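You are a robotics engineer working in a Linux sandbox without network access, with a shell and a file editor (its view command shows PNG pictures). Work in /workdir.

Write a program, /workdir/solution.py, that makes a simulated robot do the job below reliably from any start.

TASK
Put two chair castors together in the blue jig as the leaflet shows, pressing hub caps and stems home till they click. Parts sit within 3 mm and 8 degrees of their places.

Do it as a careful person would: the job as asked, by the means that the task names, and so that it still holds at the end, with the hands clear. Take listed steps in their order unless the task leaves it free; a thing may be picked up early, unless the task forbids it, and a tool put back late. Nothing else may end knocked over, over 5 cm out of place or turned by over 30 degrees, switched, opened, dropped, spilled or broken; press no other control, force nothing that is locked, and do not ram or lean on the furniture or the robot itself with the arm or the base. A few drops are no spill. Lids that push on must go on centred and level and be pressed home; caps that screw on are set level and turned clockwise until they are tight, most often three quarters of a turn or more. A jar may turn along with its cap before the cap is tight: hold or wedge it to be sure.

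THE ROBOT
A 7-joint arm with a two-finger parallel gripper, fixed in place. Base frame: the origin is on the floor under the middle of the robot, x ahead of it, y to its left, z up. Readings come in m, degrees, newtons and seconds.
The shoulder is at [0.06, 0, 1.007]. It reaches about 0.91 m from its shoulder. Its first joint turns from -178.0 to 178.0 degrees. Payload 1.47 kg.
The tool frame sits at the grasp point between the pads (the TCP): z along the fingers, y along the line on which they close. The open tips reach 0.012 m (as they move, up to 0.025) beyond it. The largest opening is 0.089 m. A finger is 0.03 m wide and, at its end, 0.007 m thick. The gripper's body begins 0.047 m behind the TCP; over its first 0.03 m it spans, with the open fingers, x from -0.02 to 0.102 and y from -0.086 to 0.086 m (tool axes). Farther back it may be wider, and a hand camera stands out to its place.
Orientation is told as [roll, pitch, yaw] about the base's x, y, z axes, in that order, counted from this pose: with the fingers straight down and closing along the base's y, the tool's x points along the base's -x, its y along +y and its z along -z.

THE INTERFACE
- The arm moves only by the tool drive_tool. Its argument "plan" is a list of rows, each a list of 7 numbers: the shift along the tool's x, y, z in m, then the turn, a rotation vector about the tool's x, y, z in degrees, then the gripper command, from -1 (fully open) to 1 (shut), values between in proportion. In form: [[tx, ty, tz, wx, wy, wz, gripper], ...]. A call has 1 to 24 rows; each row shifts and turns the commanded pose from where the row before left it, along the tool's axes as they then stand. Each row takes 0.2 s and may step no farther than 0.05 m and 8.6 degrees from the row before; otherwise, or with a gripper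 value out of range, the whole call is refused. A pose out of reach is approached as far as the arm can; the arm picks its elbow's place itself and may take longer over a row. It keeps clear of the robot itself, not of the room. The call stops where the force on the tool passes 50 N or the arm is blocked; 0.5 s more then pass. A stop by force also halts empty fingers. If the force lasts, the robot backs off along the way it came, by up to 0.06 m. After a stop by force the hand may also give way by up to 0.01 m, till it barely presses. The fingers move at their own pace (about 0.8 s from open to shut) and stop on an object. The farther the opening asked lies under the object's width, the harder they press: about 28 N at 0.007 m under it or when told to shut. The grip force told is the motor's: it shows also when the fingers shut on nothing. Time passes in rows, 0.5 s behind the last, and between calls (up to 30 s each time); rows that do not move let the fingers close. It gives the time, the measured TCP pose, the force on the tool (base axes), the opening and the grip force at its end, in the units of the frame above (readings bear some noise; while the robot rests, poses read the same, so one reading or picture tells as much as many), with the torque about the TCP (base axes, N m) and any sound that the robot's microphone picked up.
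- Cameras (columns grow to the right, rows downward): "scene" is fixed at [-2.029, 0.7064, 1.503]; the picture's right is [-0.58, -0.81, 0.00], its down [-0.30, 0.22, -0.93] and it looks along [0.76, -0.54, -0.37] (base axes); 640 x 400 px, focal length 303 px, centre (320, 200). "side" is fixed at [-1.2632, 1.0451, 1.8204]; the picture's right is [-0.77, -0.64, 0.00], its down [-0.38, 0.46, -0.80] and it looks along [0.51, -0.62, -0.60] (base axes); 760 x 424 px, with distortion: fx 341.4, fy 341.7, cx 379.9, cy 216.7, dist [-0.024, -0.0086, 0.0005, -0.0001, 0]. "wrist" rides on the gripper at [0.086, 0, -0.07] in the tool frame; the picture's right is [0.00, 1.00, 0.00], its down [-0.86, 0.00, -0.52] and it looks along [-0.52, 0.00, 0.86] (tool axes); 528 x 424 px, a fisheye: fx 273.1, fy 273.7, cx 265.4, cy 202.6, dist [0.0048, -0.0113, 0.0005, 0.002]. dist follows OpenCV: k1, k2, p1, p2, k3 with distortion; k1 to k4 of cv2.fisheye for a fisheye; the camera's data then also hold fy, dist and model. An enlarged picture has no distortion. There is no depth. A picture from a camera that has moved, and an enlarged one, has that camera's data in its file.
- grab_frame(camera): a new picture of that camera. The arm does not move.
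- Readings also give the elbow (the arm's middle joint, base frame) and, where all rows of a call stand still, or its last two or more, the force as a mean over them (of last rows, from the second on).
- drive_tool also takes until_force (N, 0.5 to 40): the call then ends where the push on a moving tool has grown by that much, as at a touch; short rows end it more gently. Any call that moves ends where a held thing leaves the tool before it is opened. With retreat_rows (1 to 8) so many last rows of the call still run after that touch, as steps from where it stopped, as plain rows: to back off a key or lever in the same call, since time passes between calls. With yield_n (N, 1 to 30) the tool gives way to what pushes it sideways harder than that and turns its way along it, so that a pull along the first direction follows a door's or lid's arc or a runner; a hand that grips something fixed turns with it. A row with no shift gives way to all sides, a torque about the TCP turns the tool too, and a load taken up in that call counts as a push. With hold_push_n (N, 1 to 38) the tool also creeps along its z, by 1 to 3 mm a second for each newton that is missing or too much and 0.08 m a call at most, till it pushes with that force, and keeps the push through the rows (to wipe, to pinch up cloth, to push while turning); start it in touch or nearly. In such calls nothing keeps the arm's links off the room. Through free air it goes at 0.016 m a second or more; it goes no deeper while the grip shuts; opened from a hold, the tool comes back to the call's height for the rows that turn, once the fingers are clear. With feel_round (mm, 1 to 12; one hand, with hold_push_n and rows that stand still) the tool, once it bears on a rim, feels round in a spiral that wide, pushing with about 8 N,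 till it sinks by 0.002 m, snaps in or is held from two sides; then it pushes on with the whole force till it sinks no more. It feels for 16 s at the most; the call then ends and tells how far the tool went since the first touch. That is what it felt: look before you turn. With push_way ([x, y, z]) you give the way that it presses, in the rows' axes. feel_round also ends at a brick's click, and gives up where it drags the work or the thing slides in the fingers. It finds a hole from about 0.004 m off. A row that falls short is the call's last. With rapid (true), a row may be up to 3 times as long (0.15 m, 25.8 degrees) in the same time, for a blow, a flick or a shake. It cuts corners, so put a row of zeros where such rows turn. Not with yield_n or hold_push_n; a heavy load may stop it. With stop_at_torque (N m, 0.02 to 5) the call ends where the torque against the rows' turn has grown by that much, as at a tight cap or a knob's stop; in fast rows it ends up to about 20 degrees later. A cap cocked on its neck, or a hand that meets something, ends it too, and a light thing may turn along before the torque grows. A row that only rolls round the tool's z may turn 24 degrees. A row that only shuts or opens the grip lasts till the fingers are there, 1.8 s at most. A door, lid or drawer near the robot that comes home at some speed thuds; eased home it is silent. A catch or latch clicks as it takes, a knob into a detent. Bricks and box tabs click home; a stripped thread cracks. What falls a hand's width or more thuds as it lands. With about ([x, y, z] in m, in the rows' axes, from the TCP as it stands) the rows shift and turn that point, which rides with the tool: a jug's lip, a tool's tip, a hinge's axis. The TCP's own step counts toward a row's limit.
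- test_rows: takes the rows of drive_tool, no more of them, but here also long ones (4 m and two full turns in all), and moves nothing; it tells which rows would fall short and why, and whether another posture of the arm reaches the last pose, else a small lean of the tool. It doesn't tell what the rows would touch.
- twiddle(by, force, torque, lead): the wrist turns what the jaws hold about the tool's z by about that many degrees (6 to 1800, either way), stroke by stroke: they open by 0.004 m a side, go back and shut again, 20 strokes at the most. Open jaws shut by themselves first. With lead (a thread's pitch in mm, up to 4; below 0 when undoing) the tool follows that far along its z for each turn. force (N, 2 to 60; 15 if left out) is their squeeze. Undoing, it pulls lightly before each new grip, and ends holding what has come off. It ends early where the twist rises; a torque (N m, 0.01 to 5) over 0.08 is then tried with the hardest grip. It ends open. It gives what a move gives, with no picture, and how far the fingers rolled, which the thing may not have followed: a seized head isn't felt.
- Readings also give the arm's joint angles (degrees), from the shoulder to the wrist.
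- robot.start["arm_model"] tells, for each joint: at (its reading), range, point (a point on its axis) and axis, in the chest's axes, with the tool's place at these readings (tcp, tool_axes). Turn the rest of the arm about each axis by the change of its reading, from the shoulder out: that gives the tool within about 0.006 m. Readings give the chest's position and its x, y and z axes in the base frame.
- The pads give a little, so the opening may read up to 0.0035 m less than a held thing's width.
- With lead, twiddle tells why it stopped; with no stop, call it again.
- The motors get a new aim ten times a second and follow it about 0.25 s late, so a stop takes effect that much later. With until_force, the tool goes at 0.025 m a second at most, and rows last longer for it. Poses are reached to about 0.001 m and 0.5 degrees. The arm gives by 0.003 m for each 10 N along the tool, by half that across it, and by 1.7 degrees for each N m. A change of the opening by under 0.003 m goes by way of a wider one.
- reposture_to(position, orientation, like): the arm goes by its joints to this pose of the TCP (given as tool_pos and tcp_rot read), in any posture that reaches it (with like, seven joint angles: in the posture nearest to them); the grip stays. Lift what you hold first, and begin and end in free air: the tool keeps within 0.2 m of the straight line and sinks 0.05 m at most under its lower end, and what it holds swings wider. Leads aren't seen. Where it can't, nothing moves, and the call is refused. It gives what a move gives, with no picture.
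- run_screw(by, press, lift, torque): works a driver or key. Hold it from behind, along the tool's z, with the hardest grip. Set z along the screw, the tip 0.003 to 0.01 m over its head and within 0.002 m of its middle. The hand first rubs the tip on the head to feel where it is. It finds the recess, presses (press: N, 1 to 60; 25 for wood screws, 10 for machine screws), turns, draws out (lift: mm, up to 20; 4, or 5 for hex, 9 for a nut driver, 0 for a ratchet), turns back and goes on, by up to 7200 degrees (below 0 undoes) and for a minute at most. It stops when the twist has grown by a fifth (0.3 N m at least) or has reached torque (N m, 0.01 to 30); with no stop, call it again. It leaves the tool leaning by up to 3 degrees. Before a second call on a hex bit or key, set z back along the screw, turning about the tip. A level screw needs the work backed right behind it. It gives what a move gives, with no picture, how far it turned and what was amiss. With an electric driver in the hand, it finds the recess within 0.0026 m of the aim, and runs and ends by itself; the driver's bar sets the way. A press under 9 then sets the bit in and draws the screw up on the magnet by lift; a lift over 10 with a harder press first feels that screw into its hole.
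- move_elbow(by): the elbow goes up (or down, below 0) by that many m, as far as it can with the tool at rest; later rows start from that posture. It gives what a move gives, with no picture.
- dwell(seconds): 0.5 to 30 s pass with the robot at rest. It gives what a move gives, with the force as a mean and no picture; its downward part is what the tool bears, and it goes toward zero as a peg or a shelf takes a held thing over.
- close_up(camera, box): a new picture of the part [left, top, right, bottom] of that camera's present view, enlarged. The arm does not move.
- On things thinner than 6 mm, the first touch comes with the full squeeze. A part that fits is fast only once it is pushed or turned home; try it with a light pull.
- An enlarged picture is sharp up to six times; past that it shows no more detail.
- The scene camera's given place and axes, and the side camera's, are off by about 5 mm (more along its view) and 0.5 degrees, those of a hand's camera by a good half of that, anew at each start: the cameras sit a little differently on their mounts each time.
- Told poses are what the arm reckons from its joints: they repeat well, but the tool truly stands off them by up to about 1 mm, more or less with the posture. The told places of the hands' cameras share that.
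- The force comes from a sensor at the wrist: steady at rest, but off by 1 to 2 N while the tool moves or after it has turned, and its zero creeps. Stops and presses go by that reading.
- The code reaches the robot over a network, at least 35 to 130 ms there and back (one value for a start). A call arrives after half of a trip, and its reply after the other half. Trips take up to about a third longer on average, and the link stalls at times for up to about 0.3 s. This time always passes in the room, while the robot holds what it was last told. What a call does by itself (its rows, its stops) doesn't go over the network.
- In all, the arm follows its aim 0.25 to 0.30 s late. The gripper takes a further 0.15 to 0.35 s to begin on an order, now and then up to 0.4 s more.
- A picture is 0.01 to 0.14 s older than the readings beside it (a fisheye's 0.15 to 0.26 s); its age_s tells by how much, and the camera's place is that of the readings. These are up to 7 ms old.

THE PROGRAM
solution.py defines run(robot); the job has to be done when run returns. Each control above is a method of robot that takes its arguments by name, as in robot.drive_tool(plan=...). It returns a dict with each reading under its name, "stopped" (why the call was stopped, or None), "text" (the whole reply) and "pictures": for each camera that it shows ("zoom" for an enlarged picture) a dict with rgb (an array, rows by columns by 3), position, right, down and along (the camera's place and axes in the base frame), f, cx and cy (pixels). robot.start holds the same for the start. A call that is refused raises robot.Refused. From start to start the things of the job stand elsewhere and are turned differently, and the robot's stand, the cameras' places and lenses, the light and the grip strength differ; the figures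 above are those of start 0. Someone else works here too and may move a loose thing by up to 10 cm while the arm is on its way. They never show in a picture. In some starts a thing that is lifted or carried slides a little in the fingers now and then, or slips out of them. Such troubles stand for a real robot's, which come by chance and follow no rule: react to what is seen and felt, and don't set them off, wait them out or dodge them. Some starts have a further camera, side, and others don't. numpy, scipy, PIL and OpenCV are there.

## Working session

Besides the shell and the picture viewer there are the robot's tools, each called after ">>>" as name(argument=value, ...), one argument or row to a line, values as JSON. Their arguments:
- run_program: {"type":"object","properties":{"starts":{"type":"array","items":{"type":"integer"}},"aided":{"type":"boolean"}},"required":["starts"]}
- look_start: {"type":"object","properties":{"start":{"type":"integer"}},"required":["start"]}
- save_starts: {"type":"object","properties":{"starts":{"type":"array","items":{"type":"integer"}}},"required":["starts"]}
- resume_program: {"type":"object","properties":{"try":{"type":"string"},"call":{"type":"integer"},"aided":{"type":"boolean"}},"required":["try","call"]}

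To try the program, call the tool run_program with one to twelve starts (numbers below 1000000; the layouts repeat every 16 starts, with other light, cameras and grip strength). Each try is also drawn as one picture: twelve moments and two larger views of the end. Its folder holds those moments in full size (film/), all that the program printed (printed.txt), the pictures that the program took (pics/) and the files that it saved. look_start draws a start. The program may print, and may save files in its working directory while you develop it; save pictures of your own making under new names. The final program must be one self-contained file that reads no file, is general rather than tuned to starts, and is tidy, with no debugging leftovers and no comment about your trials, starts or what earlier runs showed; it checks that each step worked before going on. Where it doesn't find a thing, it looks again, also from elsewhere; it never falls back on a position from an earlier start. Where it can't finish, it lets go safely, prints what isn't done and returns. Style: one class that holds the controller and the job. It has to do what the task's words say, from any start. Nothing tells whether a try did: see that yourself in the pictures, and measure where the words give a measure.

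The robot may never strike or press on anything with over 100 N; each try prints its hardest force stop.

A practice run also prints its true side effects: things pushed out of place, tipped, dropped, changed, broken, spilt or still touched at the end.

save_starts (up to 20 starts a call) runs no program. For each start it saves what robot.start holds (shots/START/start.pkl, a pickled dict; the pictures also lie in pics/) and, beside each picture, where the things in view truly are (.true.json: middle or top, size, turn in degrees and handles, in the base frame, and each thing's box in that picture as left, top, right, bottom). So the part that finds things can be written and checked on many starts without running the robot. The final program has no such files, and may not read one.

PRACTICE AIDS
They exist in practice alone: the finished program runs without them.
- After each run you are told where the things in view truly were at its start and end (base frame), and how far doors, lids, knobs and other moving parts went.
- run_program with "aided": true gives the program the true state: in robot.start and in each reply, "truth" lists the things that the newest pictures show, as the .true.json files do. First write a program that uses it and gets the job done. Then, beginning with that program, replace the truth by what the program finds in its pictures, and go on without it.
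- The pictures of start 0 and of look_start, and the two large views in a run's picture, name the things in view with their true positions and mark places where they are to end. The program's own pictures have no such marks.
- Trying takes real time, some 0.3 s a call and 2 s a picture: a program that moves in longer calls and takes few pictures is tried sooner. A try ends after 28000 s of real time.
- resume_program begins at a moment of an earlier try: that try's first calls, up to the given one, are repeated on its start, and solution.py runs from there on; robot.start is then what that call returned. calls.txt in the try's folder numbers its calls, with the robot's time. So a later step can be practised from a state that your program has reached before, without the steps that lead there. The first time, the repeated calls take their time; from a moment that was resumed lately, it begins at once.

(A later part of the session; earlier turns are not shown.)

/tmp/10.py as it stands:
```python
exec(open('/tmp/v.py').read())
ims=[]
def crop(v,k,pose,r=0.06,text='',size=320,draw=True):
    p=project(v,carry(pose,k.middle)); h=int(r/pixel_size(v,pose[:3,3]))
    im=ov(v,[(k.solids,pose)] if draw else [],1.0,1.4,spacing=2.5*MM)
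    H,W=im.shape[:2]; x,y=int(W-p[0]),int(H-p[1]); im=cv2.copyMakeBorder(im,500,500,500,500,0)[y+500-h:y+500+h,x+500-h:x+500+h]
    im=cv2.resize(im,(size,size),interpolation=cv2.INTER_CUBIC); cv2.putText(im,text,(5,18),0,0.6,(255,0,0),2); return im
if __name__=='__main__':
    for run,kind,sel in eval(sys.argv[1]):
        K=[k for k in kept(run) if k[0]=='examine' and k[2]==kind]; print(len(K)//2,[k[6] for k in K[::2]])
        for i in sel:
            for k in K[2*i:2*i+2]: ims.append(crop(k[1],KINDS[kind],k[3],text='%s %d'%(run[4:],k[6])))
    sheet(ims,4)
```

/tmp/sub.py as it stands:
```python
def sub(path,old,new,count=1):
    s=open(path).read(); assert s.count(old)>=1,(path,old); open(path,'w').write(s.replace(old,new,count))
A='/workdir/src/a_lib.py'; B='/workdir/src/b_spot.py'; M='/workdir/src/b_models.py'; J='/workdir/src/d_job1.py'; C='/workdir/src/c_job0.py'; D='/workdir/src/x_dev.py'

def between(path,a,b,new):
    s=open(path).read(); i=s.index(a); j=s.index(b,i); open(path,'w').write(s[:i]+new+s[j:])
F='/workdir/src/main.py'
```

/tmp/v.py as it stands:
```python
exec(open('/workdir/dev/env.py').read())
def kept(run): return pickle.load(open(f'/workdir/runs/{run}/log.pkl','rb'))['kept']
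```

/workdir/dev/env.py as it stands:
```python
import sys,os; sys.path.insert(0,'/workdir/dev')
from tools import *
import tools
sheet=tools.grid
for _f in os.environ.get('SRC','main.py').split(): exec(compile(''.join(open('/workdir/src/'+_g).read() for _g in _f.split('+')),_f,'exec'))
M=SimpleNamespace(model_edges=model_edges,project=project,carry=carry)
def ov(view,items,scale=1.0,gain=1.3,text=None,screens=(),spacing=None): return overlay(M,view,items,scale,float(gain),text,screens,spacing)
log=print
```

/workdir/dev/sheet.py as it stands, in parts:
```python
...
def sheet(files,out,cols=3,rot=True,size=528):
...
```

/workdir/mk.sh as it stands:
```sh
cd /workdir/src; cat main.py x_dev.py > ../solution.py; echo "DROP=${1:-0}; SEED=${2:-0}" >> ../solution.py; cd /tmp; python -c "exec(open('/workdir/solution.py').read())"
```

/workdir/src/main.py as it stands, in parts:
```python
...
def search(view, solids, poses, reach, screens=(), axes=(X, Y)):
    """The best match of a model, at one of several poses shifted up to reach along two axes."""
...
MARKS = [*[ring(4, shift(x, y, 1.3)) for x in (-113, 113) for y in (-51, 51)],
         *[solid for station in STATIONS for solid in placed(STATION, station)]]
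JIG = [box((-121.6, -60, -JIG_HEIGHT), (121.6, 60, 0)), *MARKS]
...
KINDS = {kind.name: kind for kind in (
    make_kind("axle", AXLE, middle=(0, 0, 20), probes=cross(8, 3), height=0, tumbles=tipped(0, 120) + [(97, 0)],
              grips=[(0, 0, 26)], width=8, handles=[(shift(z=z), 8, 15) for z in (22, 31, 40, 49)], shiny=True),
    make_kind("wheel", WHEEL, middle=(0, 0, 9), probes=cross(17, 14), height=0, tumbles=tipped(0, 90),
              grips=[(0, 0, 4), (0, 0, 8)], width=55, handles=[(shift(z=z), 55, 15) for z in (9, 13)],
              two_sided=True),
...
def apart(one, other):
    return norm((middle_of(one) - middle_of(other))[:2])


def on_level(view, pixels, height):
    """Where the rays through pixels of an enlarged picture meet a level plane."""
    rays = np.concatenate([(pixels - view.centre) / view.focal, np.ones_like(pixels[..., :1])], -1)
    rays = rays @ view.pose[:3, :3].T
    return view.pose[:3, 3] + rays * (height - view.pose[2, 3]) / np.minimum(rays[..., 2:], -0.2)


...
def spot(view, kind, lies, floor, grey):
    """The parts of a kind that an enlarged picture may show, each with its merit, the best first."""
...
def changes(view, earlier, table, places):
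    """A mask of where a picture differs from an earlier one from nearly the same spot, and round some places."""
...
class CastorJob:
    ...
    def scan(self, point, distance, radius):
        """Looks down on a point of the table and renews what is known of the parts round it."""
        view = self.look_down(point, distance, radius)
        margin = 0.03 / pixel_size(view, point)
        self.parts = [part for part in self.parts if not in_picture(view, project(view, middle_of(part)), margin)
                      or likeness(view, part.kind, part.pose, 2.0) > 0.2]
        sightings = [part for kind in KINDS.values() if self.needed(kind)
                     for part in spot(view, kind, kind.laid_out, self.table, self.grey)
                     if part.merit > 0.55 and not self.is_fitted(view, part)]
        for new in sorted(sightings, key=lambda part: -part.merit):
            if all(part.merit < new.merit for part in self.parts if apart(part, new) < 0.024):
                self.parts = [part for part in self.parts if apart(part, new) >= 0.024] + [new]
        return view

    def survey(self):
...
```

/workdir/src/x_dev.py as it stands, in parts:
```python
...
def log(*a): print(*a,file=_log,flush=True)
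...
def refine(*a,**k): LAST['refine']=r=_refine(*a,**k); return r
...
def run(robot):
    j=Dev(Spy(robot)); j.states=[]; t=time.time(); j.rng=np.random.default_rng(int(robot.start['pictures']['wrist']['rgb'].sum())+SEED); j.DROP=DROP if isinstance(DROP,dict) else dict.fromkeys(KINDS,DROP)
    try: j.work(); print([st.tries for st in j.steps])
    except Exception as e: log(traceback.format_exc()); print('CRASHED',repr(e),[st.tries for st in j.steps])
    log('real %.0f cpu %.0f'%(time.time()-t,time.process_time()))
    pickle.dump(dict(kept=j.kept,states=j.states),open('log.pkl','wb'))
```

>>> run_program(
  starts=[200,201,202,204,205,206,208,209,211,212,213,214],
)

```text
start 200: the program did not end by itself; ended at 181 s after 108 calls; force stops 0; side effects: none; picture: runs/025_start200/film.png
truly, at the start (base frame, m): castor axle middle [0.295, 0.566, 0.759], turned -55.0 degrees; grey castor wheel middle [0.203, 0.622, 0.739], turned -13.0 degrees; grey castor wheel middle [0.105, 0.657, 0.739], turned 63.0 degrees; castor body middle [0.307, 0.69, 0.757], turned -37.0 degrees; brake disc middle [0.272, 0.459, 0.752], turned -45.0 degrees; castor axle middle [0.38, 0.48, 0.759], turned -13.0 degrees; grey castor wheel middle [0.461, 0.286, 0.739], turned -141.0 degrees; grey castor wheel middle [0.537, 0.215, 0.739], turned 32.0 degrees; castor body middle [0.586, 0.378, 0.757], turned -55.0 degrees; brake disc middle [0.36, 0.371, 0.752], turned -45.0 degrees; hub cap middle [0.198, 0.527, 0.736], turned 169.0 degrees; castor stem middle [0.253, 0.501, 0.758], turned -45.0 degrees; hub cap middle [0.41, 0.412, 0.742], turned -34.0 degrees; castor stem middle [0.402, 0.352, 0.758], turned -45.0 degrees; castor parts board middle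 [0.327, 0.426, 0.743], turned -45.0 degrees; body rest middle [0.309, 0.695, 0.745], turned -37.0 degrees
truly, at the end (base frame, m): grey castor wheel middle [0.203, 0.622, 0.739], turned -13.0 degrees; grey castor wheel middle [0.105, 0.657, 0.739], turned 63.0 degrees; castor body middle [0.307, 0.69, 0.757], turned -37.0 degrees; grey castor wheel middle [0.461, 0.286, 0.739], turned -141.0 degrees; grey castor wheel middle [0.537, 0.215, 0.739], turned 32.0 degrees; castor body middle [0.586, 0.378, 0.757], turned -55.0 degrees; castor stem middle [0.402, 0.352, 0.758], turned -45.0 degrees; stylus box middle [0.594, 0.174, 0.738], turned -45.0 degrees; battery middle [0.639, 0.115, 0.739], turned -45.0 degrees; cable box middle [0.686, 0.266, 0.739], turned -45.0 degrees; body rest middle [0.59, 0.381, 0.745], turned -55.0 degrees; earphone case middle [0.72, 0.197, 0.739], turned -45.0 degrees; kit box inner wall middle [0.768, 0.142, 0.731], turned to 0.0 degrees (shut 90.0, open 0.0); wipes middle [0.783, 0.26, 0.738], turned -45.0 degrees; kit box wall top middle [0.786, 0.124, 0.731], turned to -0.0 degrees (shut 90.0, open 0.0); kit box right front ear middle [0.704, 0.009, 0.731], turned to -0.0 degrees (shut 90.0, open 0.0)
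truly, parts that move: kit box inner wall turns from 90 (shut) to 0 (open) degrees: 0 at the start, 0 to 0 on the way, 0 at the end; kit box wall top turns from 90 (shut) to 0 (open) degrees: -0 at the start, -0 to -0 on the way, -0 at the end; kit box right front ear turns from 90 (shut) to 0 (open) degrees: -0 at the start, -0 to -0 on the way, -0 at the end

start 201: the program ran to its end; ended at 1173 s after 472 calls; force stops 0; side effects: none; picture: runs/025_start201/film.png
truly, at the start (base frame, m): castor axle middle [0.052, 0.608, 0.759], turned 125.0 degrees; grey castor wheel middle [0.117, 0.571, 0.739], turned -35.0 degrees; grey castor wheel middle [0.028, 0.538, 0.739], turned -61.0 degrees; castor body middle [0.183, 0.675, 0.757], turned -34.0 degrees; brake disc middle [0.166, 0.424, 0.752], turned -45.0 degrees; castor axle middle [0.262, 0.264, 0.759], turned 127.0 degrees; grey castor wheel middle [0.37, 0.293, 0.739], turned -41.0 degrees; grey castor wheel middle [0.45, 0.234, 0.739], turned 133.0 degrees; castor body middle [0.498, 0.374, 0.757], turned -66.0 degrees; brake disc middle [0.254, 0.336, 0.752], turned -45.0 degrees; hub cap middle [0.192, 0.518, 0.736], turned -180.0 degrees; castor stem middle [0.147, 0.465, 0.758], turned -45.0 degrees; castor stem middle [0.296, 0.317, 0.758], turned -45.0 degrees; castor parts board middle [0.221, 0.391, 0.743], turned -45.0 degrees; phone middle [0.059, 0.767, 0.812], turned 45.0 degrees; body rest middle [0.186, 0.68, 0.745], turned -34.0 degrees
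truly, at the end (base frame, m): grey castor wheel middle [0.296, 0.565, 0.784], turned -123.0 degrees; grey castor wheel middle [0.381, 0.48, 0.784], turned -124.0 degrees; castor body middle [0.287, 0.548, 0.77], turned -44.0 degrees; castor axle middle [0.296, 0.565, 0.771], turned 38.0 degrees; grey castor wheel middle [0.381, 0.48, 0.755], turned -42.0 degrees; grey castor wheel middle [0.296, 0.565, 0.755], turned 42.0 degrees; castor body middle [0.372, 0.463, 0.77], turned -45.0 degrees; hub cap middle [0.296, 0.565, 0.799], turned 180.0 degrees; castor stem middle [0.266, 0.507, 0.769], turned -44.0 degrees; hub cap middle [0.381, 0.48, 0.799], turned 56.0 degrees; castor stem middle [0.35, 0.422, 0.769], turned -45.0 degrees; castor parts board middle [0.221, 0.392, 0.743], turned -45.0 degrees; body rest middle [0.503, 0.377, 0.745], turned -66.0 degrees; leaflet middle [0.542, 0.628, 0.863], turned -46.0 degrees; stylus box middle [0.488, 0.139, 0.738], turned -45.0 degrees; cable box middle [0.58, 0.231, 0.739], turned -45.0 degrees
Both castors are put together, with caps and stems clicked home.
[1, 1, 1, 1, 1, 1, 1, 1, 1, 1, 1, 1, 1, 1]

start 202: the program ran to its end; ended at 1312 s after 497 calls; force stops 0; side effects: none; picture: runs/025_start202/film.png
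truly, at the start (base frame, m): castor axle middle [0.185, 0.696, 0.759], turned 106.0 degrees; grey castor wheel middle [0.124, 0.476, 0.739], turned -24.0 degrees; grey castor wheel middle [0.134, 0.593, 0.739], turned -18.0 degrees; castor body middle [0.28, 0.675, 0.757], turned -44.0 degrees; brake disc middle [0.237, 0.424, 0.752], turned -45.0 degrees; castor axle middle [0.334, 0.231, 0.759], turned -76.0 degrees; grey castor wheel middle [0.442, 0.29, 0.739], turned -133.0 degrees; grey castor wheel middle [0.5, 0.242, 0.739], turned 54.0 degrees; castor body middle [0.561, 0.371, 0.757], turned -56.0 degrees; brake disc middle [0.325, 0.336, 0.752], turned -45.0 degrees; hub cap middle [0.206, 0.616, 0.736], turned 55.0 degrees; castor stem middle [0.218, 0.465, 0.758], turned -45.0 degrees; hub cap middle [0.206, 0.384, 0.736], turned 57.0 degrees; castor stem middle [0.366, 0.317, 0.758], turned -45.0 degrees; castor parts board middle [0.292, 0.391, 0.743], turned -45.0 degrees; body rest middle [0.565, 0.374, 0.745], turned -56.0 degrees
truly, at the end (base frame, m): castor axle middle [0.367, 0.565, 0.771], turned 106.0 degrees; grey castor wheel middle [0.366, 0.565, 0.784], turned 68.0 degrees; grey castor wheel middle [0.451, 0.48, 0.784], turned 73.0 degrees; castor body middle [0.443, 0.463, 0.77], turned -44.0 degrees; grey castor wheel middle [0.451, 0.48, 0.755], turned -133.0 degrees; grey castor wheel middle [0.367, 0.565, 0.755], turned -36.0 degrees; castor body middle [0.358, 0.548, 0.77], turned -45.0 degrees; hub cap middle [0.451, 0.48, 0.799], turned 145.0 degrees; castor stem middle [0.336, 0.507, 0.769], turned -45.0 degrees; hub cap middle [0.367, 0.565, 0.799], turned 146.0 degrees; castor stem middle [0.421, 0.422, 0.769], turned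 -44.0 degrees; castor parts board middle [0.292, 0.391, 0.743], turned -45.0 degrees; body rest middle [0.565, 0.374, 0.745], turned -56.0 degrees; stylus box middle [0.559, 0.139, 0.738], turned -45.0 degrees; cable box middle [0.651, 0.231, 0.739], turned -45.0 degrees; body rest middle [0.283, 0.679, 0.745], turned -44.0 degrees
Both castors are put together, with caps and stems clicked home.
[1, 1, 1, 1, 1, 1, 1, 1, 1, 1, 1, 1, 1, 1]

start 204: the program ran to its end; ended at 1144 s after 495 calls; force stops 0; side effects: none; picture: runs/025_start204/film.png
truly, at the start (base frame, m): castor axle middle [0.372, 0.412, 0.759], turned -48.0 degrees; grey castor wheel middle [0.147, 0.505, 0.739], turned -33.0 degrees; grey castor wheel middle [0.094, 0.584, 0.739], turned -64.0 degrees; castor body middle [0.245, 0.674, 0.757], turned -28.0 degrees; brake disc middle [0.231, 0.422, 0.752], turned -46.0 degrees; castor axle middle [0.584, 0.424, 0.759], turned -117.0 degrees; grey castor wheel middle [0.381, 0.237, 0.739], turned 45.0 degrees; grey castor wheel middle [0.493, 0.22, 0.739], turned 116.0 degrees; castor body middle [0.535, 0.348, 0.757], turned -45.0 degrees; brake disc middle [0.317, 0.333, 0.752], turned -46.0 degrees; hub cap middle [0.425, 0.28, 0.736], turned 172.0 degrees; castor stem middle [0.212, 0.464, 0.758], turned -46.0 degrees; hub cap middle [0.207, 0.556, 0.736], turned 97.0 degrees; castor stem middle [0.358, 0.313, 0.758], turned -46.0 degrees; castor parts board middle [0.285, 0.389, 0.743], turned -46.0 degrees; body rest middle [0.539, 0.352, 0.745], turned -45.0 degrees
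truly, at the end (base frame, m): castor axle middle [0.451, 0.48, 0.771], turned -48.0 degrees; grey castor wheel middle [0.366, 0.565, 0.784], turned -34.0 degrees; grey castor wheel middle [0.451, 0.48, 0.784], turned -45.0 degrees; castor body middle [0.442, 0.463, 0.77], turned -45.0 degrees; castor axle middle [0.367, 0.565, 0.771], turned -116.0 degrees; grey castor wheel middle [0.451, 0.48, 0.755], turned 44.0 degrees; grey castor wheel middle [0.367, 0.565, 0.755], turned 26.0 degrees; castor body middle [0.358, 0.548, 0.77], turned -44.0 degrees; hub cap middle [0.367, 0.565, 0.799], turned 171.0 degrees; castor stem middle [0.421, 0.422, 0.769], turned -45.0 degrees; hub cap middle [0.451, 0.48, 0.799], turned 95.0 degrees; castor stem middle [0.336, 0.507, 0.769], turned -44.0 degrees; castor parts board middle [0.285, 0.389, 0.743], turned -46.0 degrees; body rest middle [0.539, 0.352, 0.745], turned -45.0 degrees; stylus box middle [0.559, 0.139, 0.738], turned -45.0 degrees; cable box middle [0.651, 0.231, 0.739], turned -45.0 degrees
Both castors are put together, with caps and stems clicked home.
[1, 1, 1, 1, 1, 1, 1, 1, 1, 2, 1, 1, 1, 1]

start 205: the program ran to its end; ended at 1549 s after 590 calls; force stops 0; side effects: none; picture: runs/025_start205/film.png
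truly, at the start (base frame, m): castor axle middle [0.13, 0.564, 0.759], turned -62.0 degrees; grey castor wheel middle [0.154, 0.503, 0.739], turned -38.0 degrees; grey castor wheel middle [0.048, 0.524, 0.739], turned 153.0 degrees; castor body middle [0.204, 0.617, 0.757], turned -68.0 degrees; brake disc middle [0.202, 0.388, 0.752], turned -45.0 degrees; castor axle middle [0.24, 0.484, 0.759], turned 100.0 degrees; grey castor wheel middle [0.466, 0.135, 0.739], turned 23.0 degrees; grey castor wheel middle [0.581, 0.264, 0.739], turned -105.0 degrees; castor body middle [0.428, 0.252, 0.757], turned -38.0 degrees; brake disc middle [0.289, 0.301, 0.752], turned -45.0 degrees; hub cap middle [0.286, 0.447, 0.736], turned 161.0 degrees; castor stem middle [0.182, 0.43, 0.758], turned -45.0 degrees; hub cap middle [0.212, 0.313, 0.736], turned 26.0 degrees; castor stem middle [0.331, 0.281, 0.758], turned -45.0 degrees; castor parts board middle [0.257, 0.356, 0.743], turned -45.0 degrees; body rest middle [0.209, 0.62, 0.745], turned -68.0 degrees
truly, at the end (base frame, m): castor axle middle [0.416, 0.445, 0.771], turned -115.0 degrees; grey castor wheel middle [0.416, 0.445, 0.755], turned -38.0 degrees; grey castor wheel middle [0.416, 0.445, 0.784], turned 148.0 degrees; castor body middle [0.407, 0.428, 0.77], turned -45.0 degrees; castor axle middle [0.331, 0.529, 0.771], turned 9.0 degrees; grey castor wheel middle [0.331, 0.529, 0.784], turned -77.0 degrees; grey castor wheel middle [0.332, 0.529, 0.755], turned 166.0 degrees; castor body middle [0.322, 0.512, 0.77], turned -45.0 degrees; hub cap middle [0.331, 0.529, 0.799], turned 164.0 degrees; castor stem middle [0.385, 0.387, 0.769], turned -45.0 degrees; hub cap middle [0.416, 0.445, 0.799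], turned 14.0 degrees; castor stem middle [0.301, 0.471, 0.769], turned -45.0 degrees; castor parts board middle [0.257, 0.356, 0.743], turned -45.0 degrees; body rest middle [0.431, 0.256, 0.745], turned -38.0 degrees; leaflet middle [0.566, 0.616, 0.863], turned -39.0 degrees; body rest middle [0.209, 0.62, 0.745], turned -68.0 degrees
Both castors are put together, with caps and stems clicked home.
[1, 1, 1, 3, 1, 5, 1, 1, 1, 1, 1, 2, 1, 1]

start 206: the program ran to its end; ended at 1072 s after 511 calls; force stops 0; side effects: none; picture: runs/025_start206/film.png
truly, at the start (base frame, m): castor axle middle [0.25, 0.383, 0.759], turned -56.0 degrees; grey castor wheel middle [0.068, 0.553, 0.739], turned -49.0 degrees; grey castor wheel middle [-0.042, 0.54, 0.739], turned -146.0 degrees; castor body middle [0.12, 0.656, 0.757], turned -24.0 degrees; castor axle middle [0.163, 0.485, 0.759], turned -155.0 degrees; grey castor wheel middle [0.301, 0.283, 0.739], turned 97.0 degrees; grey castor wheel middle [0.378, 0.197, 0.739], turned 143.0 degrees; castor body middle [0.423, 0.322, 0.757], turned -53.0 degrees; brake disc middle [0.183, 0.336, 0.752], turned -45.0 degrees; castor stem middle [0.076, 0.465, 0.758], turned -45.0 degrees; hub cap middle [0.448, 0.44, 0.736], turned 93.0 degrees; castor stem middle [0.225, 0.317, 0.758], turned -45.0 degrees; battery middle [0.462, 0.08, 0.739], turned -45.0 degrees; stylus box middle [0.417, 0.139, 0.738], turned -45.0 degrees; earphone case middle [0.543, 0.161, 0.739], turned -45.0 degrees; cable box middle [0.509, 0.231, 0.739], turned -45.0 degrees
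truly, at the end (base frame, m): castor axle middle [0.31, 0.48, 0.771], turned -55.0 degrees; grey castor wheel middle [0.225, 0.565, 0.784], turned 37.0 degrees; grey castor wheel middle [0.31, 0.48, 0.784], turned -56.0 degrees; castor body middle [0.301, 0.463, 0.77], turned -45.0 degrees; castor axle middle [0.225, 0.565, 0.771], turned -156.0 degrees; grey castor wheel middle [0.31, 0.48, 0.755], turned 95.0 degrees; grey castor wheel middle [0.225, 0.565, 0.755], turned 53.0 degrees; castor body middle [0.216, 0.548, 0.77], turned -45.0 degrees; hub cap middle [0.225, 0.565, 0.799], turned 50.0 degrees; castor stem middle [0.195, 0.507, 0.769], turned -45.0 degrees; hub cap middle [0.31, 0.48, 0.799], turned 92.0 degrees; castor stem middle [0.279, 0.422, 0.769], turned -45.0 degrees; castor parts board middle [0.151, 0.391, 0.743], turned -45.0 degrees; body rest middle [0.427, 0.326, 0.745], turned -53.0 degrees; body rest middle [0.122, 0.661, 0.745], turned -24.0 degrees; stylus box middle [0.417, 0.139, 0.738], turned -45.0 degrees
Both castors are put together, with caps and stems clicked home.
[1, 1, 1, 3, 1, 1, 1, 1, 1, 1, 1, 1, 1, 1]

start 208: the program ran to its end; ended at 1262 s after 502 calls; force stops 0; side effects: none; picture: runs/025_start208/film.png
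truly, at the start (base frame, m): castor axle middle [0.088, 0.564, 0.759], turned -103.0 degrees; grey castor wheel middle [0.159, 0.616, 0.739], turned -40.0 degrees; grey castor wheel middle [0.089, 0.655, 0.739], turned 135.0 degrees; castor body middle [0.222, 0.703, 0.757], turned -45.0 degrees; brake disc middle [0.245, 0.488, 0.752], turned -42.0 degrees; castor axle middle [0.276, 0.37, 0.759], turned -28.0 degrees; grey castor wheel middle [0.478, 0.316, 0.739], turned 136.0 degrees; grey castor wheel middle [0.546, 0.277, 0.739], turned 48.0 degrees; castor body middle [0.539, 0.435, 0.757], turned -42.0 degrees; brake disc middle [0.337, 0.405, 0.752], turned -42.0 degrees; hub cap middle [0.314, 0.744, 0.736], turned -144.0 degrees; castor stem middle [0.224, 0.529, 0.758], turned -42.0 degrees; hub cap middle [0.346, 0.532, 0.736], turned 38.0 degrees; castor stem middle [0.38, 0.388, 0.758], turned -42.0 degrees; stylus box middle [0.559, 0.209, 0.738], turned -45.0 degrees; battery middle [0.603, 0.151, 0.739], turned -45.0 degrees
truly, at the end (base frame, m): castor axle middle [0.367, 0.635, 0.771], turned -102.0 degrees; grey castor wheel middle [0.367, 0.636, 0.784], turned -39.0 degrees; grey castor wheel middle [0.452, 0.551, 0.755], turned -135.0 degrees; castor body middle [0.443, 0.534, 0.77], turned -44.0 degrees; brake disc middle [0.451, 0.551, 0.773], turned 1.0 degrees; castor axle middle [0.451, 0.551, 0.771], turned 60.0 degrees; grey castor wheel middle [0.367, 0.636, 0.755], turned 136.0 degrees; grey castor wheel middle [0.451, 0.551, 0.784], turned 146.0 degrees; castor body middle [0.358, 0.619, 0.77], turned -44.0 degrees; brake disc middle [0.367, 0.636, 0.773], turned 91.0 degrees; hub cap middle [0.451, 0.551, 0.799], turned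 -160.0 degrees; castor stem middle [0.336, 0.577, 0.769], turned -44.0 degrees; hub cap middle [0.367, 0.635, 0.799], turned -142.0 degrees; castor stem middle [0.421, 0.493, 0.769], turned -44.0 degrees; castor parts board middle [0.302, 0.458, 0.743], turned -42.0 degrees; body rest middle [0.542, 0.439, 0.745], turned -42.0 degrees
Both castors are put together, with caps and stems clicked home.
[1, 1, 3, 1, 1, 1, 1, 1, 1, 2, 1, 1, 1, 1]

start 209: the simulator could not run this start; take another

start 211: the program ran to its end; ended at 1187 s after 461 calls; force stops 0; side effects: none; picture: runs/025_start211/film.png
truly, at the start (base frame, m): castor axle middle [0.189, 0.465, 0.759], turned -16.0 degrees; grey castor wheel middle [0.127, 0.634, 0.739], turned -50.0 degrees; grey castor wheel middle [0.066, 0.682, 0.739], turned -41.0 degrees; castor body middle [0.234, 0.766, 0.757], turned -48.0 degrees; brake disc middle [0.202, 0.53, 0.752], turned -45.0 degrees; castor axle middle [0.159, 0.691, 0.759], turned 119.0 degrees; grey castor wheel middle [0.327, 0.313, 0.739], turned -88.0 degrees; grey castor wheel middle [0.465, 0.31, 0.739], turned -154.0 degrees; castor body middle [0.534, 0.432, 0.757], turned -76.0 degrees; brake disc middle [0.289, 0.442, 0.752], turned -45.0 degrees; hub cap middle [0.4, 0.689, 0.736], turned 88.0 degrees; castor stem middle [0.182, 0.571, 0.758], turned -45.0 degrees; hub cap middle [0.39, 0.471, 0.736], turned -40.0 degrees; castor stem middle [0.331, 0.423, 0.758], turned -45.0 degrees; castor parts board middle [0.257, 0.497, 0.743], turned -45.0 degrees
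truly, at the end (base frame, m): grey castor wheel middle [0.416, 0.586, 0.784], turned -52.0 degrees; grey castor wheel middle [0.331, 0.671, 0.755], turned -41.0 degrees; castor body middle [0.408, 0.569, 0.77], turned -44.0 degrees; brake disc middle [0.332, 0.671, 0.773], turned 90.0 degrees; castor axle middle [0.416, 0.586, 0.771], turned 119.0 degrees; grey castor wheel middle [0.331, 0.671, 0.784], turned -88.0 degrees; grey castor wheel middle [0.416, 0.586, 0.755], turned 117.0 degrees; castor body middle [0.323, 0.654, 0.77], turned -45.0 degrees; hub cap middle [0.416, 0.586, 0.799], turned 89.0 degrees; castor stem middle [0.386, 0.528, 0.769], turned -44.0 degrees; hub cap middle [0.331, 0.671, 0.799], turned -40.0 degrees; castor stem middle [0.301, 0.613, 0.769], turned -45.0 degrees; castor parts board middle [0.257, 0.497, 0.743], turned -45.0 degrees; body rest middle [0.54, 0.434, 0.745], turned -76.0 degrees; body rest middle [0.238, 0.77, 0.745], turned -48.0 degrees; leaflet middle [0.509, 0.805, 0.863], turned -37.0 degrees
Both castors are put together, with caps and stems clicked home.
[1, 1, 1, 1, 1, 1, 1, 1, 1, 1, 1, 1, 1, 1]

start 212: the simulator could not run this start; take another

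start 213: the simulator could not run this start; take another

start 214: the simulator could not run this start; take another
```

```bash
cd /workdir; free -m; nproc; cat /sys/fs/cgroup/memory.max /sys/fs/cgroup/memory.peak /sys/fs/cgroup/memory.events 2>/dev/null; df -h /workdir /tmp | cat; ls -la --time-style=full-iso runs/025_start200 | cut -c24-; tail -5 runs/025_start200/log.txt; cat runs/025_start200/printed.txt; tail -3 runs/025_start200/spy.txt | cut -c1-200; tail -3 runs/025_start200/calls.txt | cut -c1-200; ls -d runs/025*; tail -qn1 runs/025_*/log.txt runs/023_*/log.txt
```

```text
               total        used        free      shared  buff/cache   available
Mem:            3984         371        3501          13         343        3613
Swap:              0           0           0
2
Filesystem      Size  Used Avail Use% Mounted on
/dev/vda        252G  8.1G   74G  10% /
/dev/vda        252G  8.1G   74G  10% /

nt    4096 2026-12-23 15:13:43.685094419 +0000 .
nt    4096 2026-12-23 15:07:09.237077781 +0000 ..
nt    2250 1970-01-01 00:00:00.000000000 +0000 calls.txt
nt    4096 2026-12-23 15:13:42.849094383 +0000 film
nt 1445015 1970-01-01 00:00:00.000000000 +0000 film.png
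nt     790 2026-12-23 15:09:16.361083143 +0000 log.txt
nt    4096 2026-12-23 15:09:26.461083569 +0000 pics
nt       0 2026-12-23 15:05:00.992333924 +0000 printed.txt
nt   85210 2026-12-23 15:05:00.661452407 +0000 solution.py
nt   11208 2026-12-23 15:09:22.381083397 +0000 spy.txt
   left -0.3 of 4 [0.1, 0.2, -0.2]
   proud 0.2 [-1.1  0.2  0.2] m 0.91
wheel 1 t=166 call 100
   confirm wheel [ 297.1 -165.8  -16. ] q 0.88
   grip 7.6 tilt 0 open 12
103 drive_tool 4 {} t 171.9 [0.5107, 0.1889, 0.8822] [0.1, 0.1, -134.8] F [0.2, 0.9, -1.1] gap 0.0888 J [37.4, 9.6, -15.1, 120.3, 3.2, 50.3, -24.8]   
106 drive_tool 14 {} t 179.2 [0.5365, 0.2152, 0.8822] [-0.1, 0.0, -45.5] F [-0.2, -0.2, 0.2] gap 0.0799 J [31.9, 15.5, -8.2, 112.1, 2.7, 52.7, -112.1]   
107 drive_tool 3 {} t 180.5 [0.5363, 0.2149, 0.8435] [-0.1, 0.0, -45.1] F [0.2, 0.0, 0.1] gap 0.0799 J [31.3, 18.9, -7.5, 114.4, 3.3, 47.0, -112.9]   
106 179.2 s drive_tool
107 180.5 s drive_tool
108 180.6 s close_up
runs/025_start200
runs/025_start201
runs/025_start202
runs/025_start204
runs/025_start205
runs/025_start206
runs/025_start208
runs/025_start209
runs/025_start211
runs/025_start212
runs/025_start213
runs/025_start214
   grip 7.6 tilt 0 open 12
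real 2049 cpu 187
real 2150 cpu 233
real 2087 cpu 206
real 2847 cpu 777
real 2085 cpu 198
real 2177 cpu 239
axle 2 t=136 call 74
real 2044 cpu 180
   confirm disc [ -62.4 -180.8    4. ] q 0.90
   confirm disc [ -62.3 -180.9    4. ] q 0.91
   confirm disc [ -62.7 -180.6    4. ] q 0.90
real 928 cpu 184
real 583 cpu 72
real 593 cpu 78
real 586 cpu 66
```

```bash
cd /workdir && bash /tmp/L.sh 025_start20{1,2,4,5,6,8} 025_start211 | cut -c1-520; cat > /tmp/20.py <<'E'
import resource,tracemalloc
exec(open('/tmp/v.py').read())
d=pickle.load(open('runs/025_start201/log.pkl','rb')); _,jig,mount,grey,_,_=d['states'][0]; table=jig[2,3]-0.016
looks=[k[1] for k in d['kept'] if k[0]=='look']; print(looks[0].rgb.shape)
tracemalloc.start()
def rep(tag): c,p=tracemalloc.get_traced_memory(); print(tag,'now %.0f peak %.0f'%(c/1e6,p/1e6)); tracemalloc.reset_peak()
for v in looks[:3]:
    for k in KINDS.values(): spot(v,k,k.laid_out,table,grey)
    rep('tile %s'%list(v.maps))
v=looks[0]; search(v,JIG,[jig],0.012); rep('jig search'); search(v,MARKS,[jig],0.008); rep('marks'); refine(v,JIG,jig,[9,9,9,0,0,3]); rep('jig refine')
k=KINDS['body']; spot(looks[1],k,k.tumbled,table,grey); rep('tumbled body')
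changes(looks[0],looks[0],table,[]); rep('changes')
E
python /tmp/20.py
```

```text
== 025_start201

== 025_start202

stem 1 t=1114; examine stem [-105 -159 12 ] 0.80>0.85 tilt 90 low 19.9; seek stem found 96s; grip 10 tilt 0; left 0 of 18; proud -0 m 0.77
== 025_start204

wheel 1 t=821; grip 9 tilt 0; ! 333 stopped in row 6: the held thing left the tool; the commanded pose is ; DROPPED [-218 -135 32] gap 0.0
wheel 2 t=855; seek wheel found 24s; grip 10 tilt 0; left 4 of 25; proud -0 m 0.91
== 025_start205
survey a0.77 a0.79 b0.62 b0.84 b0.87 c0.83 c0.85 d0.85 d0.86 s0.70 s0.71 w0.66 w0.74 w0.90 w0.91 [-266.2 -227.   303.3   60. ]

wheel 1 t=285; grip 7 tilt 0; take False gap 67.2
wheel 2 t=321
wheel 3 t=330; grip 9 tilt 3; left 0 of 54; proud -0 m 0.89
body 1 t=577; grip None; turn -3 tilt 2; laid down [240 40 -2]
body 2 t=661; examine body [-222 3 -0] 0.62>0.17 tilt 0 low 7.2
body 3 t=682; examine body [-69 10 18] 0.49>0.81 tilt 0 low 26.2; examine body [-70 13 26] 0.47>0.11 tilt 157 low 4.2; examine body [227 56 -10] 0.51>0.74 tilt 9 low 0.0; seek body found 276s; grip 2 tilt 11; take False gap 65.7
body 4 t=985
body 5 t=990; examine body [188 67 -11] 0.62>0.80 tilt 12 low 0.0; grip -6 tilt 12; left 0 of 36; proud -0 m 0.81
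cap 1 t=1345; grip 9 tilt 0; ! 488 stopped in row 9: the held thing left the tool; the commanded pose is ; DROPPED [ 22 -121 49] gap 0.0
cap 2 t=1372; seek cap found 13s; grip 6 tilt 3; left 0 of 7; proud 1 m 0.91; proud -0 m 0.92
== 025_start206

wheel 1 t=221; grip 10 tilt 0; take False gap 67.0
wheel 2 t=272
wheel 3 t=276; grip 10 tilt 0; left -0 of 54; proud -0 m 0.89
cap 1 t=900; grip 7 tilt 0; left 3 of 7; left 4 of 7; left 0 of 7; proud 1 m 0.92; proud 0 m 0.93
== 025_start208

wheel 1 t=162; grip 6 tilt 3; take False gap 66.8
wheel 2 t=189
wheel 3 t=197; grip 9 tilt 3; left 1 of 54; proud -0 m 0.85
wheel 1 t=933; grip 8 tilt 0; ! 341 stopped in row 12: the held thing left the tool; the commanded pose is ; DROPPED [164 -89 36] gap 0.0
wheel 2 t=965; seek wheel found 24s; grip 9 tilt 0; left 4 of 25; proud -0 m 0.83
== 025_start211

(528, 528, 3)
tile [1.1, np.float64(1.0)] now 18 peak 40
tile [1.7, np.float64(1.0)] now 36 peak 58
tile [1.1, np.float64(1.0)] now 54 peak 76
jig search now 54 peak 67
marks now 54 peak 57
jig refine now 54 peak 63
tumbled body now 54 peak 76
changes now 54 peak 81
```

```bash
cd /workdir && sed -n '/^body 1 t=577/,/^disc 1/p' runs/025_start205/log.txt | cut -c1-110; cat > /tmp/21.py <<'E'
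exec(open('/tmp/10.py').read().split("if __name__")[0])
K=[q for q in kept('025_start205') if q[2]=='body' and q[0] in('confirm','examine')]
print([(q[0],q[6]) for q in K])
for q in [K[i] for i in (2,4,6,10,11,12,13,15)]: ims.append(crop(q[1],KINDS['body'],q[3],0.075,text='%s %d'%(q[0],q[6])))
sheet(ims,4)
E
python /tmp/21.py
```

```text
body 1 t=577 call 209
   confirm body [-219.9    1.5    6.5] q 0.78
   grip None
   turn -3.7 tilt 2
   confirm body [-219.8    1.4    6.5] q 0.72
   take True gap 20.9
   laid down [240.   40.   -2.4]
body 2 t=661 call 231
   examine body [-222.1    3.8   -0.8] merit 0.62>0.17 tilt 0 low 7.2
body 3 t=682 call 239
   examine body [-69.9  10.5  18.2] merit 0.49>0.81 tilt 0 low 26.2
   examine body [-70.3  13.4  26.6] merit 0.47>0.11 tilt 157 low 4.2
   examine body [227.5  56.2 -10.9] merit 0.51>0.74 tilt 9 low 0.0
   seek body found 276s
   grip 2.5 tilt 11 open 12
   confirm body [227.4  56.6 -10.9] q 0.52
   take False gap 65.7
body 4 t=985 call 286
body 5 t=990 call 290
   examine body [188.5  67.6 -11.6] merit 0.62>0.80 tilt 12 low 0.0
   grip -6.7 tilt 12 open 12
   confirm body [188.3  67.9 -11.6] q 0.82
   take True gap 53.2
   hold [-0.8 -0.1  0.4] [ 0.3 -0.5 -1.1] q 0.80 gap 53.2
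   left 0.1 of 36 [0.1, -0.2, -0.4]
   proud -0.2 [ 0.2  0.8 -0.2] m 0.81
disc 1 t=1064 call 319
[('confirm', 184), ('confirm', 187), ('confirm', 214), ('confirm', 217), ('examine', 239), ('examine', 239), ('examine', 250), ('examine', 250), ('examine', 257), ('examine', 257), ('examine', 277), ('examine', 277), ('confirm', 280), ('examine', 298), ('examine', 298), ('confirm', 301)]
```

View /tmp/a.png

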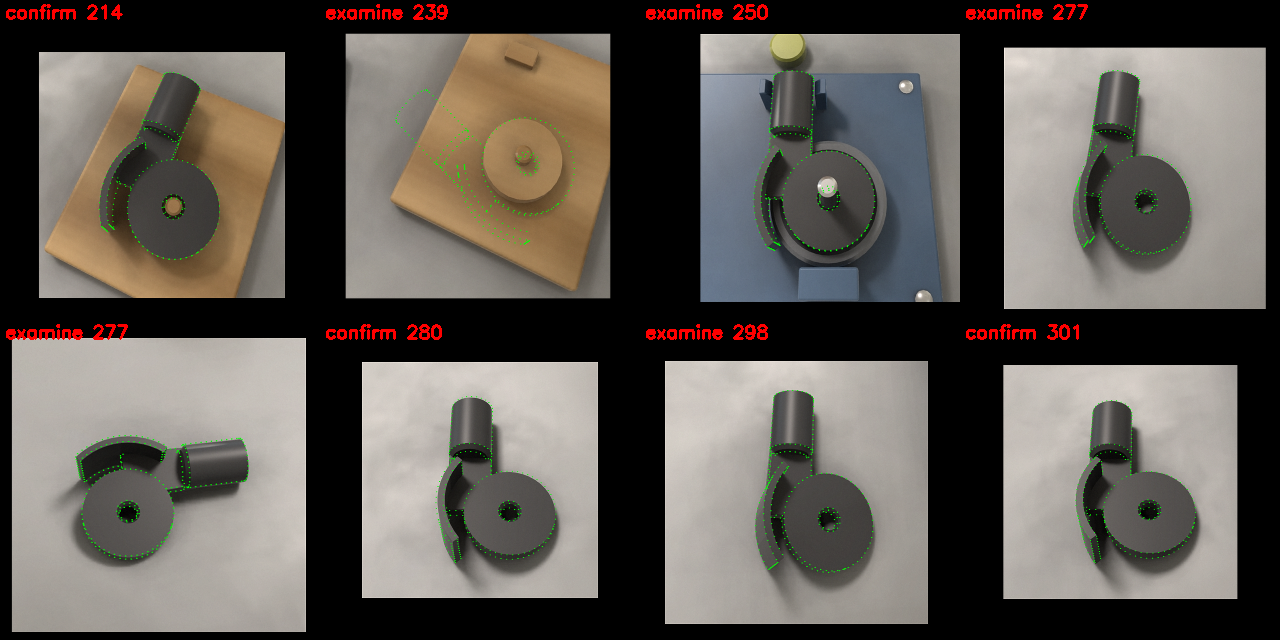

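```bash
cd /workdir && python - <<'E'
exec(open('/tmp/sub.py').read())
sub(F,'''def on_level(view, pixels, height):''','''def clash(one, other):
    """Whether two sightings are too close to both be true."""
    return min(apart(one, other), norm((one.pose - other.pose)[:2, 3])) < 0.024


def on_level(view, pixels, height):''')
sub(F,'''            if all(part.merit < new.merit for part in self.parts if apart(part, new) < 0.024):
                self.parts = [part for part in self.parts if apart(part, new) >= 0.024] + [new]
        return view
''','''            if all(part.merit < new.merit for part in self.parts if clash(part, new)):
                self.parts = [part for part in self.parts if not clash(part, new)] + [new]
        view.maps.clear()
        return view
''')
sub(D,"log('real %.0f cpu %.0f'%(time.time()-t,time.process_time()))","import resource; log('real %.0f cpu %.0f rss %.0f'%(time.time()-t,time.process_time(),resource.getrusage(0).ru_maxrss/1024))")
E
bash mk.sh "dict(body=0.6,cap=0.8,wheel=0.2,disc=0.2,axle=0.4,stem=0.5)" 2
```

```text
(no output)
```

>>> run_program(
  starts=[200,1,13,6],
)

```text
start 200: the program ran to its end; ended at 1789 s after 938 calls; force stops 0; side effects: none; picture: runs/026_start200/film.png
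truly, at the start (base frame, m): castor axle middle [0.295, 0.566, 0.759], turned -55.0 degrees; grey castor wheel middle [0.203, 0.622, 0.739], turned -13.0 degrees; grey castor wheel middle [0.105, 0.657, 0.739], turned 63.0 degrees; castor body middle [0.307, 0.69, 0.757], turned -37.0 degrees; brake disc middle [0.272, 0.459, 0.752], turned -45.0 degrees; castor axle middle [0.38, 0.48, 0.759], turned -13.0 degrees; grey castor wheel middle [0.461, 0.286, 0.739], turned -141.0 degrees; grey castor wheel middle [0.537, 0.215, 0.739], turned 32.0 degrees; castor body middle [0.586, 0.378, 0.757], turned -55.0 degrees; brake disc middle [0.36, 0.371, 0.752], turned -45.0 degrees; hub cap middle [0.198, 0.527, 0.736], turned 169.0 degrees; castor stem middle [0.253, 0.501, 0.758], turned -45.0 degrees; hub cap middle [0.41, 0.412, 0.742], turned -34.0 degrees; castor stem middle [0.402, 0.352, 0.758], turned -45.0 degrees; castor parts board middle [0.327, 0.426, 0.743], turned -45.0 degrees; body rest middle [0.309, 0.695, 0.745], turned -37.0 degrees
truly, at the end (base frame, m): grey castor wheel middle [0.487, 0.515, 0.784], turned 79.0 degrees; grey castor wheel middle [0.402, 0.6, 0.784], turned 179.0 degrees; castor body middle [0.393, 0.583, 0.77], turned -44.0 degrees; grey castor wheel middle [0.487, 0.515, 0.755], turned -142.0 degrees; grey castor wheel middle [0.402, 0.6, 0.755], turned -58.0 degrees; castor body middle [0.478, 0.498, 0.77], turned -45.0 degrees; hub cap middle [0.402, 0.6, 0.799], turned -155.0 degrees; castor stem middle [0.372, 0.542, 0.769], turned -44.0 degrees; hub cap middle [0.487, 0.515, 0.799], turned 36.0 degrees; castor stem middle [0.456, 0.457, 0.769], turned -52.0 degrees; castor parts board middle [0.327, 0.426, 0.743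], turned -45.0 degrees; body rest middle [0.59, 0.381, 0.745], turned -55.0 degrees; leaflet middle [0.68, 0.627, 0.863], turned -46.0 degrees; body rest middle [0.309, 0.695, 0.745], turned -37.0 degrees; stylus box middle [0.594, 0.174, 0.738], turned -45.0 degrees; cable box middle [0.686, 0.266, 0.739], turned -45.0 degrees
Both castors are put together, with caps and stems clicked home.
[4, 3, 1, 1, 5, 1, 1, 1, 2, 1, 2, 2, 1, 3]

start 1: the program ran to its end; ended at 981 s after 617 calls; force stops 0; side effects: none; picture: runs/026_start1/film.png
truly, at the start (base frame, m): castor axle middle [0.264, 0.445, 0.759], turned 57.0 degrees; grey castor wheel middle [0.123, 0.406, 0.739], turned 16.0 degrees; grey castor wheel middle [0.175, 0.569, 0.739], turned 83.0 degrees; castor body middle [0.283, 0.653, 0.757], turned -51.0 degrees; brake disc middle [0.237, 0.353, 0.752], turned -45.0 degrees; castor axle middle [0.069, 0.447, 0.759], turned 55.0 degrees; grey castor wheel middle [0.395, 0.154, 0.739], turned -132.0 degrees; grey castor wheel middle [0.481, 0.12, 0.739], turned -94.0 degrees; castor body middle [0.539, 0.231, 0.757], turned -46.0 degrees; brake disc middle [0.325, 0.265, 0.752], turned -45.0 degrees; hub cap middle [0.424, 0.213, 0.736], turned -125.0 degrees; castor stem middle [0.218, 0.395, 0.758], turned -45.0 degrees; hub cap middle [0.317, 0.205, 0.736], turned 81.0 degrees; castor stem middle [0.366, 0.246, 0.758], turned -45.0 degrees; castor parts board middle [0.292, 0.32, 0.743], turned -45.0 degrees; body rest middle [0.543, 0.236, 0.745], turned -46.0 degrees
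truly, at the end (base frame, m): castor axle middle [0.451, 0.409, 0.771], turned 60.0 degrees; grey castor wheel middle [0.366, 0.494, 0.784], turned 58.0 degrees; grey castor wheel middle [0.451, 0.409, 0.784], turned 174.0 degrees; castor body middle [0.358, 0.477, 0.77], turned -44.0 degrees; brake disc middle [0.452, 0.409, 0.773], turned 179.0 degrees; castor axle middle [0.367, 0.494, 0.771], turned 133.0 degrees; grey castor wheel middle [0.452, 0.409, 0.755], turned -133.0 degrees; grey castor wheel middle [0.367, 0.494, 0.755], turned 174.0 degrees; castor body middle [0.443, 0.392, 0.77], turned -44.0 degrees; brake disc middle [0.366, 0.494, 0.773], turned -89.0 degrees; hub cap middle [0.367, 0.494, 0.799], turned -127.0 degrees; castor stem middle [0.421, 0.351, 0.769], turned -44.0 degrees; hub cap middle [0.451, 0.409, 0.799], turned 85.0 degrees; castor stem middle [0.336, 0.436, 0.769], turned -44.0 degrees; castor parts board middle [0.292, 0.32, 0.743], turned -45.0 degrees; body rest middle [0.543, 0.236, 0.745], turned -46.0 degrees
Both castors are put together, with caps and stems clicked home.
[1, 1, 1, 1, 2, 1, 1, 1, 2, 1, 2, 2, 1, 1]

start 13: the program ran to its end; ended at 984 s after 641 calls; force stops 0; side effects: none; picture: runs/026_start13/film.png
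truly, at the start (base frame, m): castor axle middle [0.13, 0.564, 0.759], turned -62.0 degrees; grey castor wheel middle [0.154, 0.503, 0.739], turned -38.0 degrees; grey castor wheel middle [0.048, 0.524, 0.739], turned 153.0 degrees; castor body middle [0.204, 0.617, 0.757], turned -68.0 degrees; brake disc middle [0.202, 0.388, 0.752], turned -45.0 degrees; castor axle middle [0.24, 0.484, 0.759], turned 100.0 degrees; grey castor wheel middle [0.466, 0.135, 0.739], turned 23.0 degrees; grey castor wheel middle [0.581, 0.264, 0.739], turned -105.0 degrees; castor body middle [0.428, 0.252, 0.757], turned -38.0 degrees; brake disc middle [0.289, 0.301, 0.752], turned -45.0 degrees; hub cap middle [0.286, 0.447, 0.736], turned 161.0 degrees; castor stem middle [0.182, 0.43, 0.758], turned -45.0 degrees; hub cap middle [0.212, 0.313, 0.736], turned 26.0 degrees; castor stem middle [0.331, 0.281, 0.758], turned -45.0 degrees; castor parts board middle [0.257, 0.356, 0.743], turned -45.0 degrees; body rest middle [0.209, 0.62, 0.745], turned -68.0 degrees
truly, at the end (base frame, m): castor axle middle [0.416, 0.444, 0.771], turned -110.0 degrees; grey castor wheel middle [0.416, 0.444, 0.784], turned -125.0 degrees; grey castor wheel middle [0.331, 0.529, 0.784], turned 151.0 degrees; castor body middle [0.407, 0.427, 0.77], turned -44.0 degrees; brake disc middle [0.331, 0.53, 0.773], turned -180.0 degrees; castor axle middle [0.331, 0.529, 0.771], turned 22.0 degrees; grey castor wheel middle [0.416, 0.444, 0.755], turned -100.0 degrees; grey castor wheel middle [0.332, 0.529, 0.755], turned 166.0 degrees; castor body middle [0.323, 0.512, 0.77], turned -44.0 degrees; hub cap middle [0.331, 0.529, 0.799], turned 162.0 degrees; castor stem middle [0.301, 0.471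, 0.769], turned -44.0 degrees; hub cap middle [0.416, 0.444, 0.799], turned -64.0 degrees; castor stem middle [0.386, 0.386, 0.769], turned -44.0 degrees; castor parts board middle [0.257, 0.356, 0.743], turned -45.0 degrees; body rest middle [0.431, 0.256, 0.745], turned -38.0 degrees; leaflet middle [0.566, 0.616, 0.863], turned -39.0 degrees
Both castors are put together, with caps and stems clicked home.
[3, 1, 1, 2, 1, 1, 2, 1, 1, 1, 2, 1, 1, 1]

start 6: the program ran to its end; ended at 1138 s after 718 calls; force stops 0; side effects: none; picture: runs/026_start6/film.png
truly, at the start (base frame, m): castor axle middle [0.421, 0.417, 0.759], turned -167.0 degrees; grey castor wheel middle [0.125, 0.569, 0.739], turned -61.0 degrees; grey castor wheel middle [0.151, 0.707, 0.739], turned 141.0 degrees; castor body middle [0.284, 0.741, 0.757], turned -18.0 degrees; brake disc middle [0.237, 0.494, 0.752], turned -45.0 degrees; castor axle middle [0.231, 0.436, 0.759], turned 170.0 degrees; grey castor wheel middle [0.427, 0.336, 0.739], turned 44.0 degrees; grey castor wheel middle [0.536, 0.329, 0.739], turned -70.0 degrees; castor body middle [0.573, 0.45, 0.757], turned -58.0 degrees; brake disc middle [0.325, 0.407, 0.752], turned -45.0 degrees; hub cap middle [0.284, 0.425, 0.748], turned 64.0 degrees; castor stem middle [0.218, 0.536, 0.758], turned -45.0 degrees; hub cap middle [0.201, 0.597, 0.736], turned 101.0 degrees; castor stem middle [0.366, 0.387, 0.758], turned -45.0 degrees; castor parts board middle [0.292, 0.462, 0.743], turned -45.0 degrees; body rest middle [0.577, 0.453, 0.745], turned -58.0 degrees
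truly, at the end (base frame, m): castor axle middle [0.367, 0.635, 0.771], turned -160.0 degrees; grey castor wheel middle [0.366, 0.635, 0.784], turned -56.0 degrees; grey castor wheel middle [0.452, 0.551, 0.784], turned 56.0 degrees; castor body middle [0.443, 0.534, 0.77], turned -44.0 degrees; grey castor wheel middle [0.452, 0.551, 0.755], turned 43.0 degrees; grey castor wheel middle [0.367, 0.636, 0.755], turned -72.0 degrees; castor body middle [0.357, 0.618, 0.77], turned -44.0 degrees; hub cap middle [0.452, 0.551, 0.799], turned -124.0 degrees; castor stem middle [0.336, 0.577, 0.769], turned -44.0 degrees; hub cap middle [0.367, 0.635, 0.799], turned 99.0 degrees; castor stem middle [0.421, 0.492, 0.769], turned -44.0 degrees; castor parts board middle [0.292, 0.462, 0.743], turned -45.0 degrees; body rest middle [0.577, 0.453, 0.745], turned -58.0 degrees; leaflet middle [0.652, 0.663, 0.863], turned -42.0 degrees; stylus box middle [0.559, 0.209, 0.738], turned -45.0 degrees; cable box middle [0.651, 0.301, 0.739], turned -45.0 degrees
Both castors are put together, with caps and stems clicked home.
[2, 1, 1, 1, 1, 1, 4, 1, 1, 2, 2, 4, 2, 1]
```

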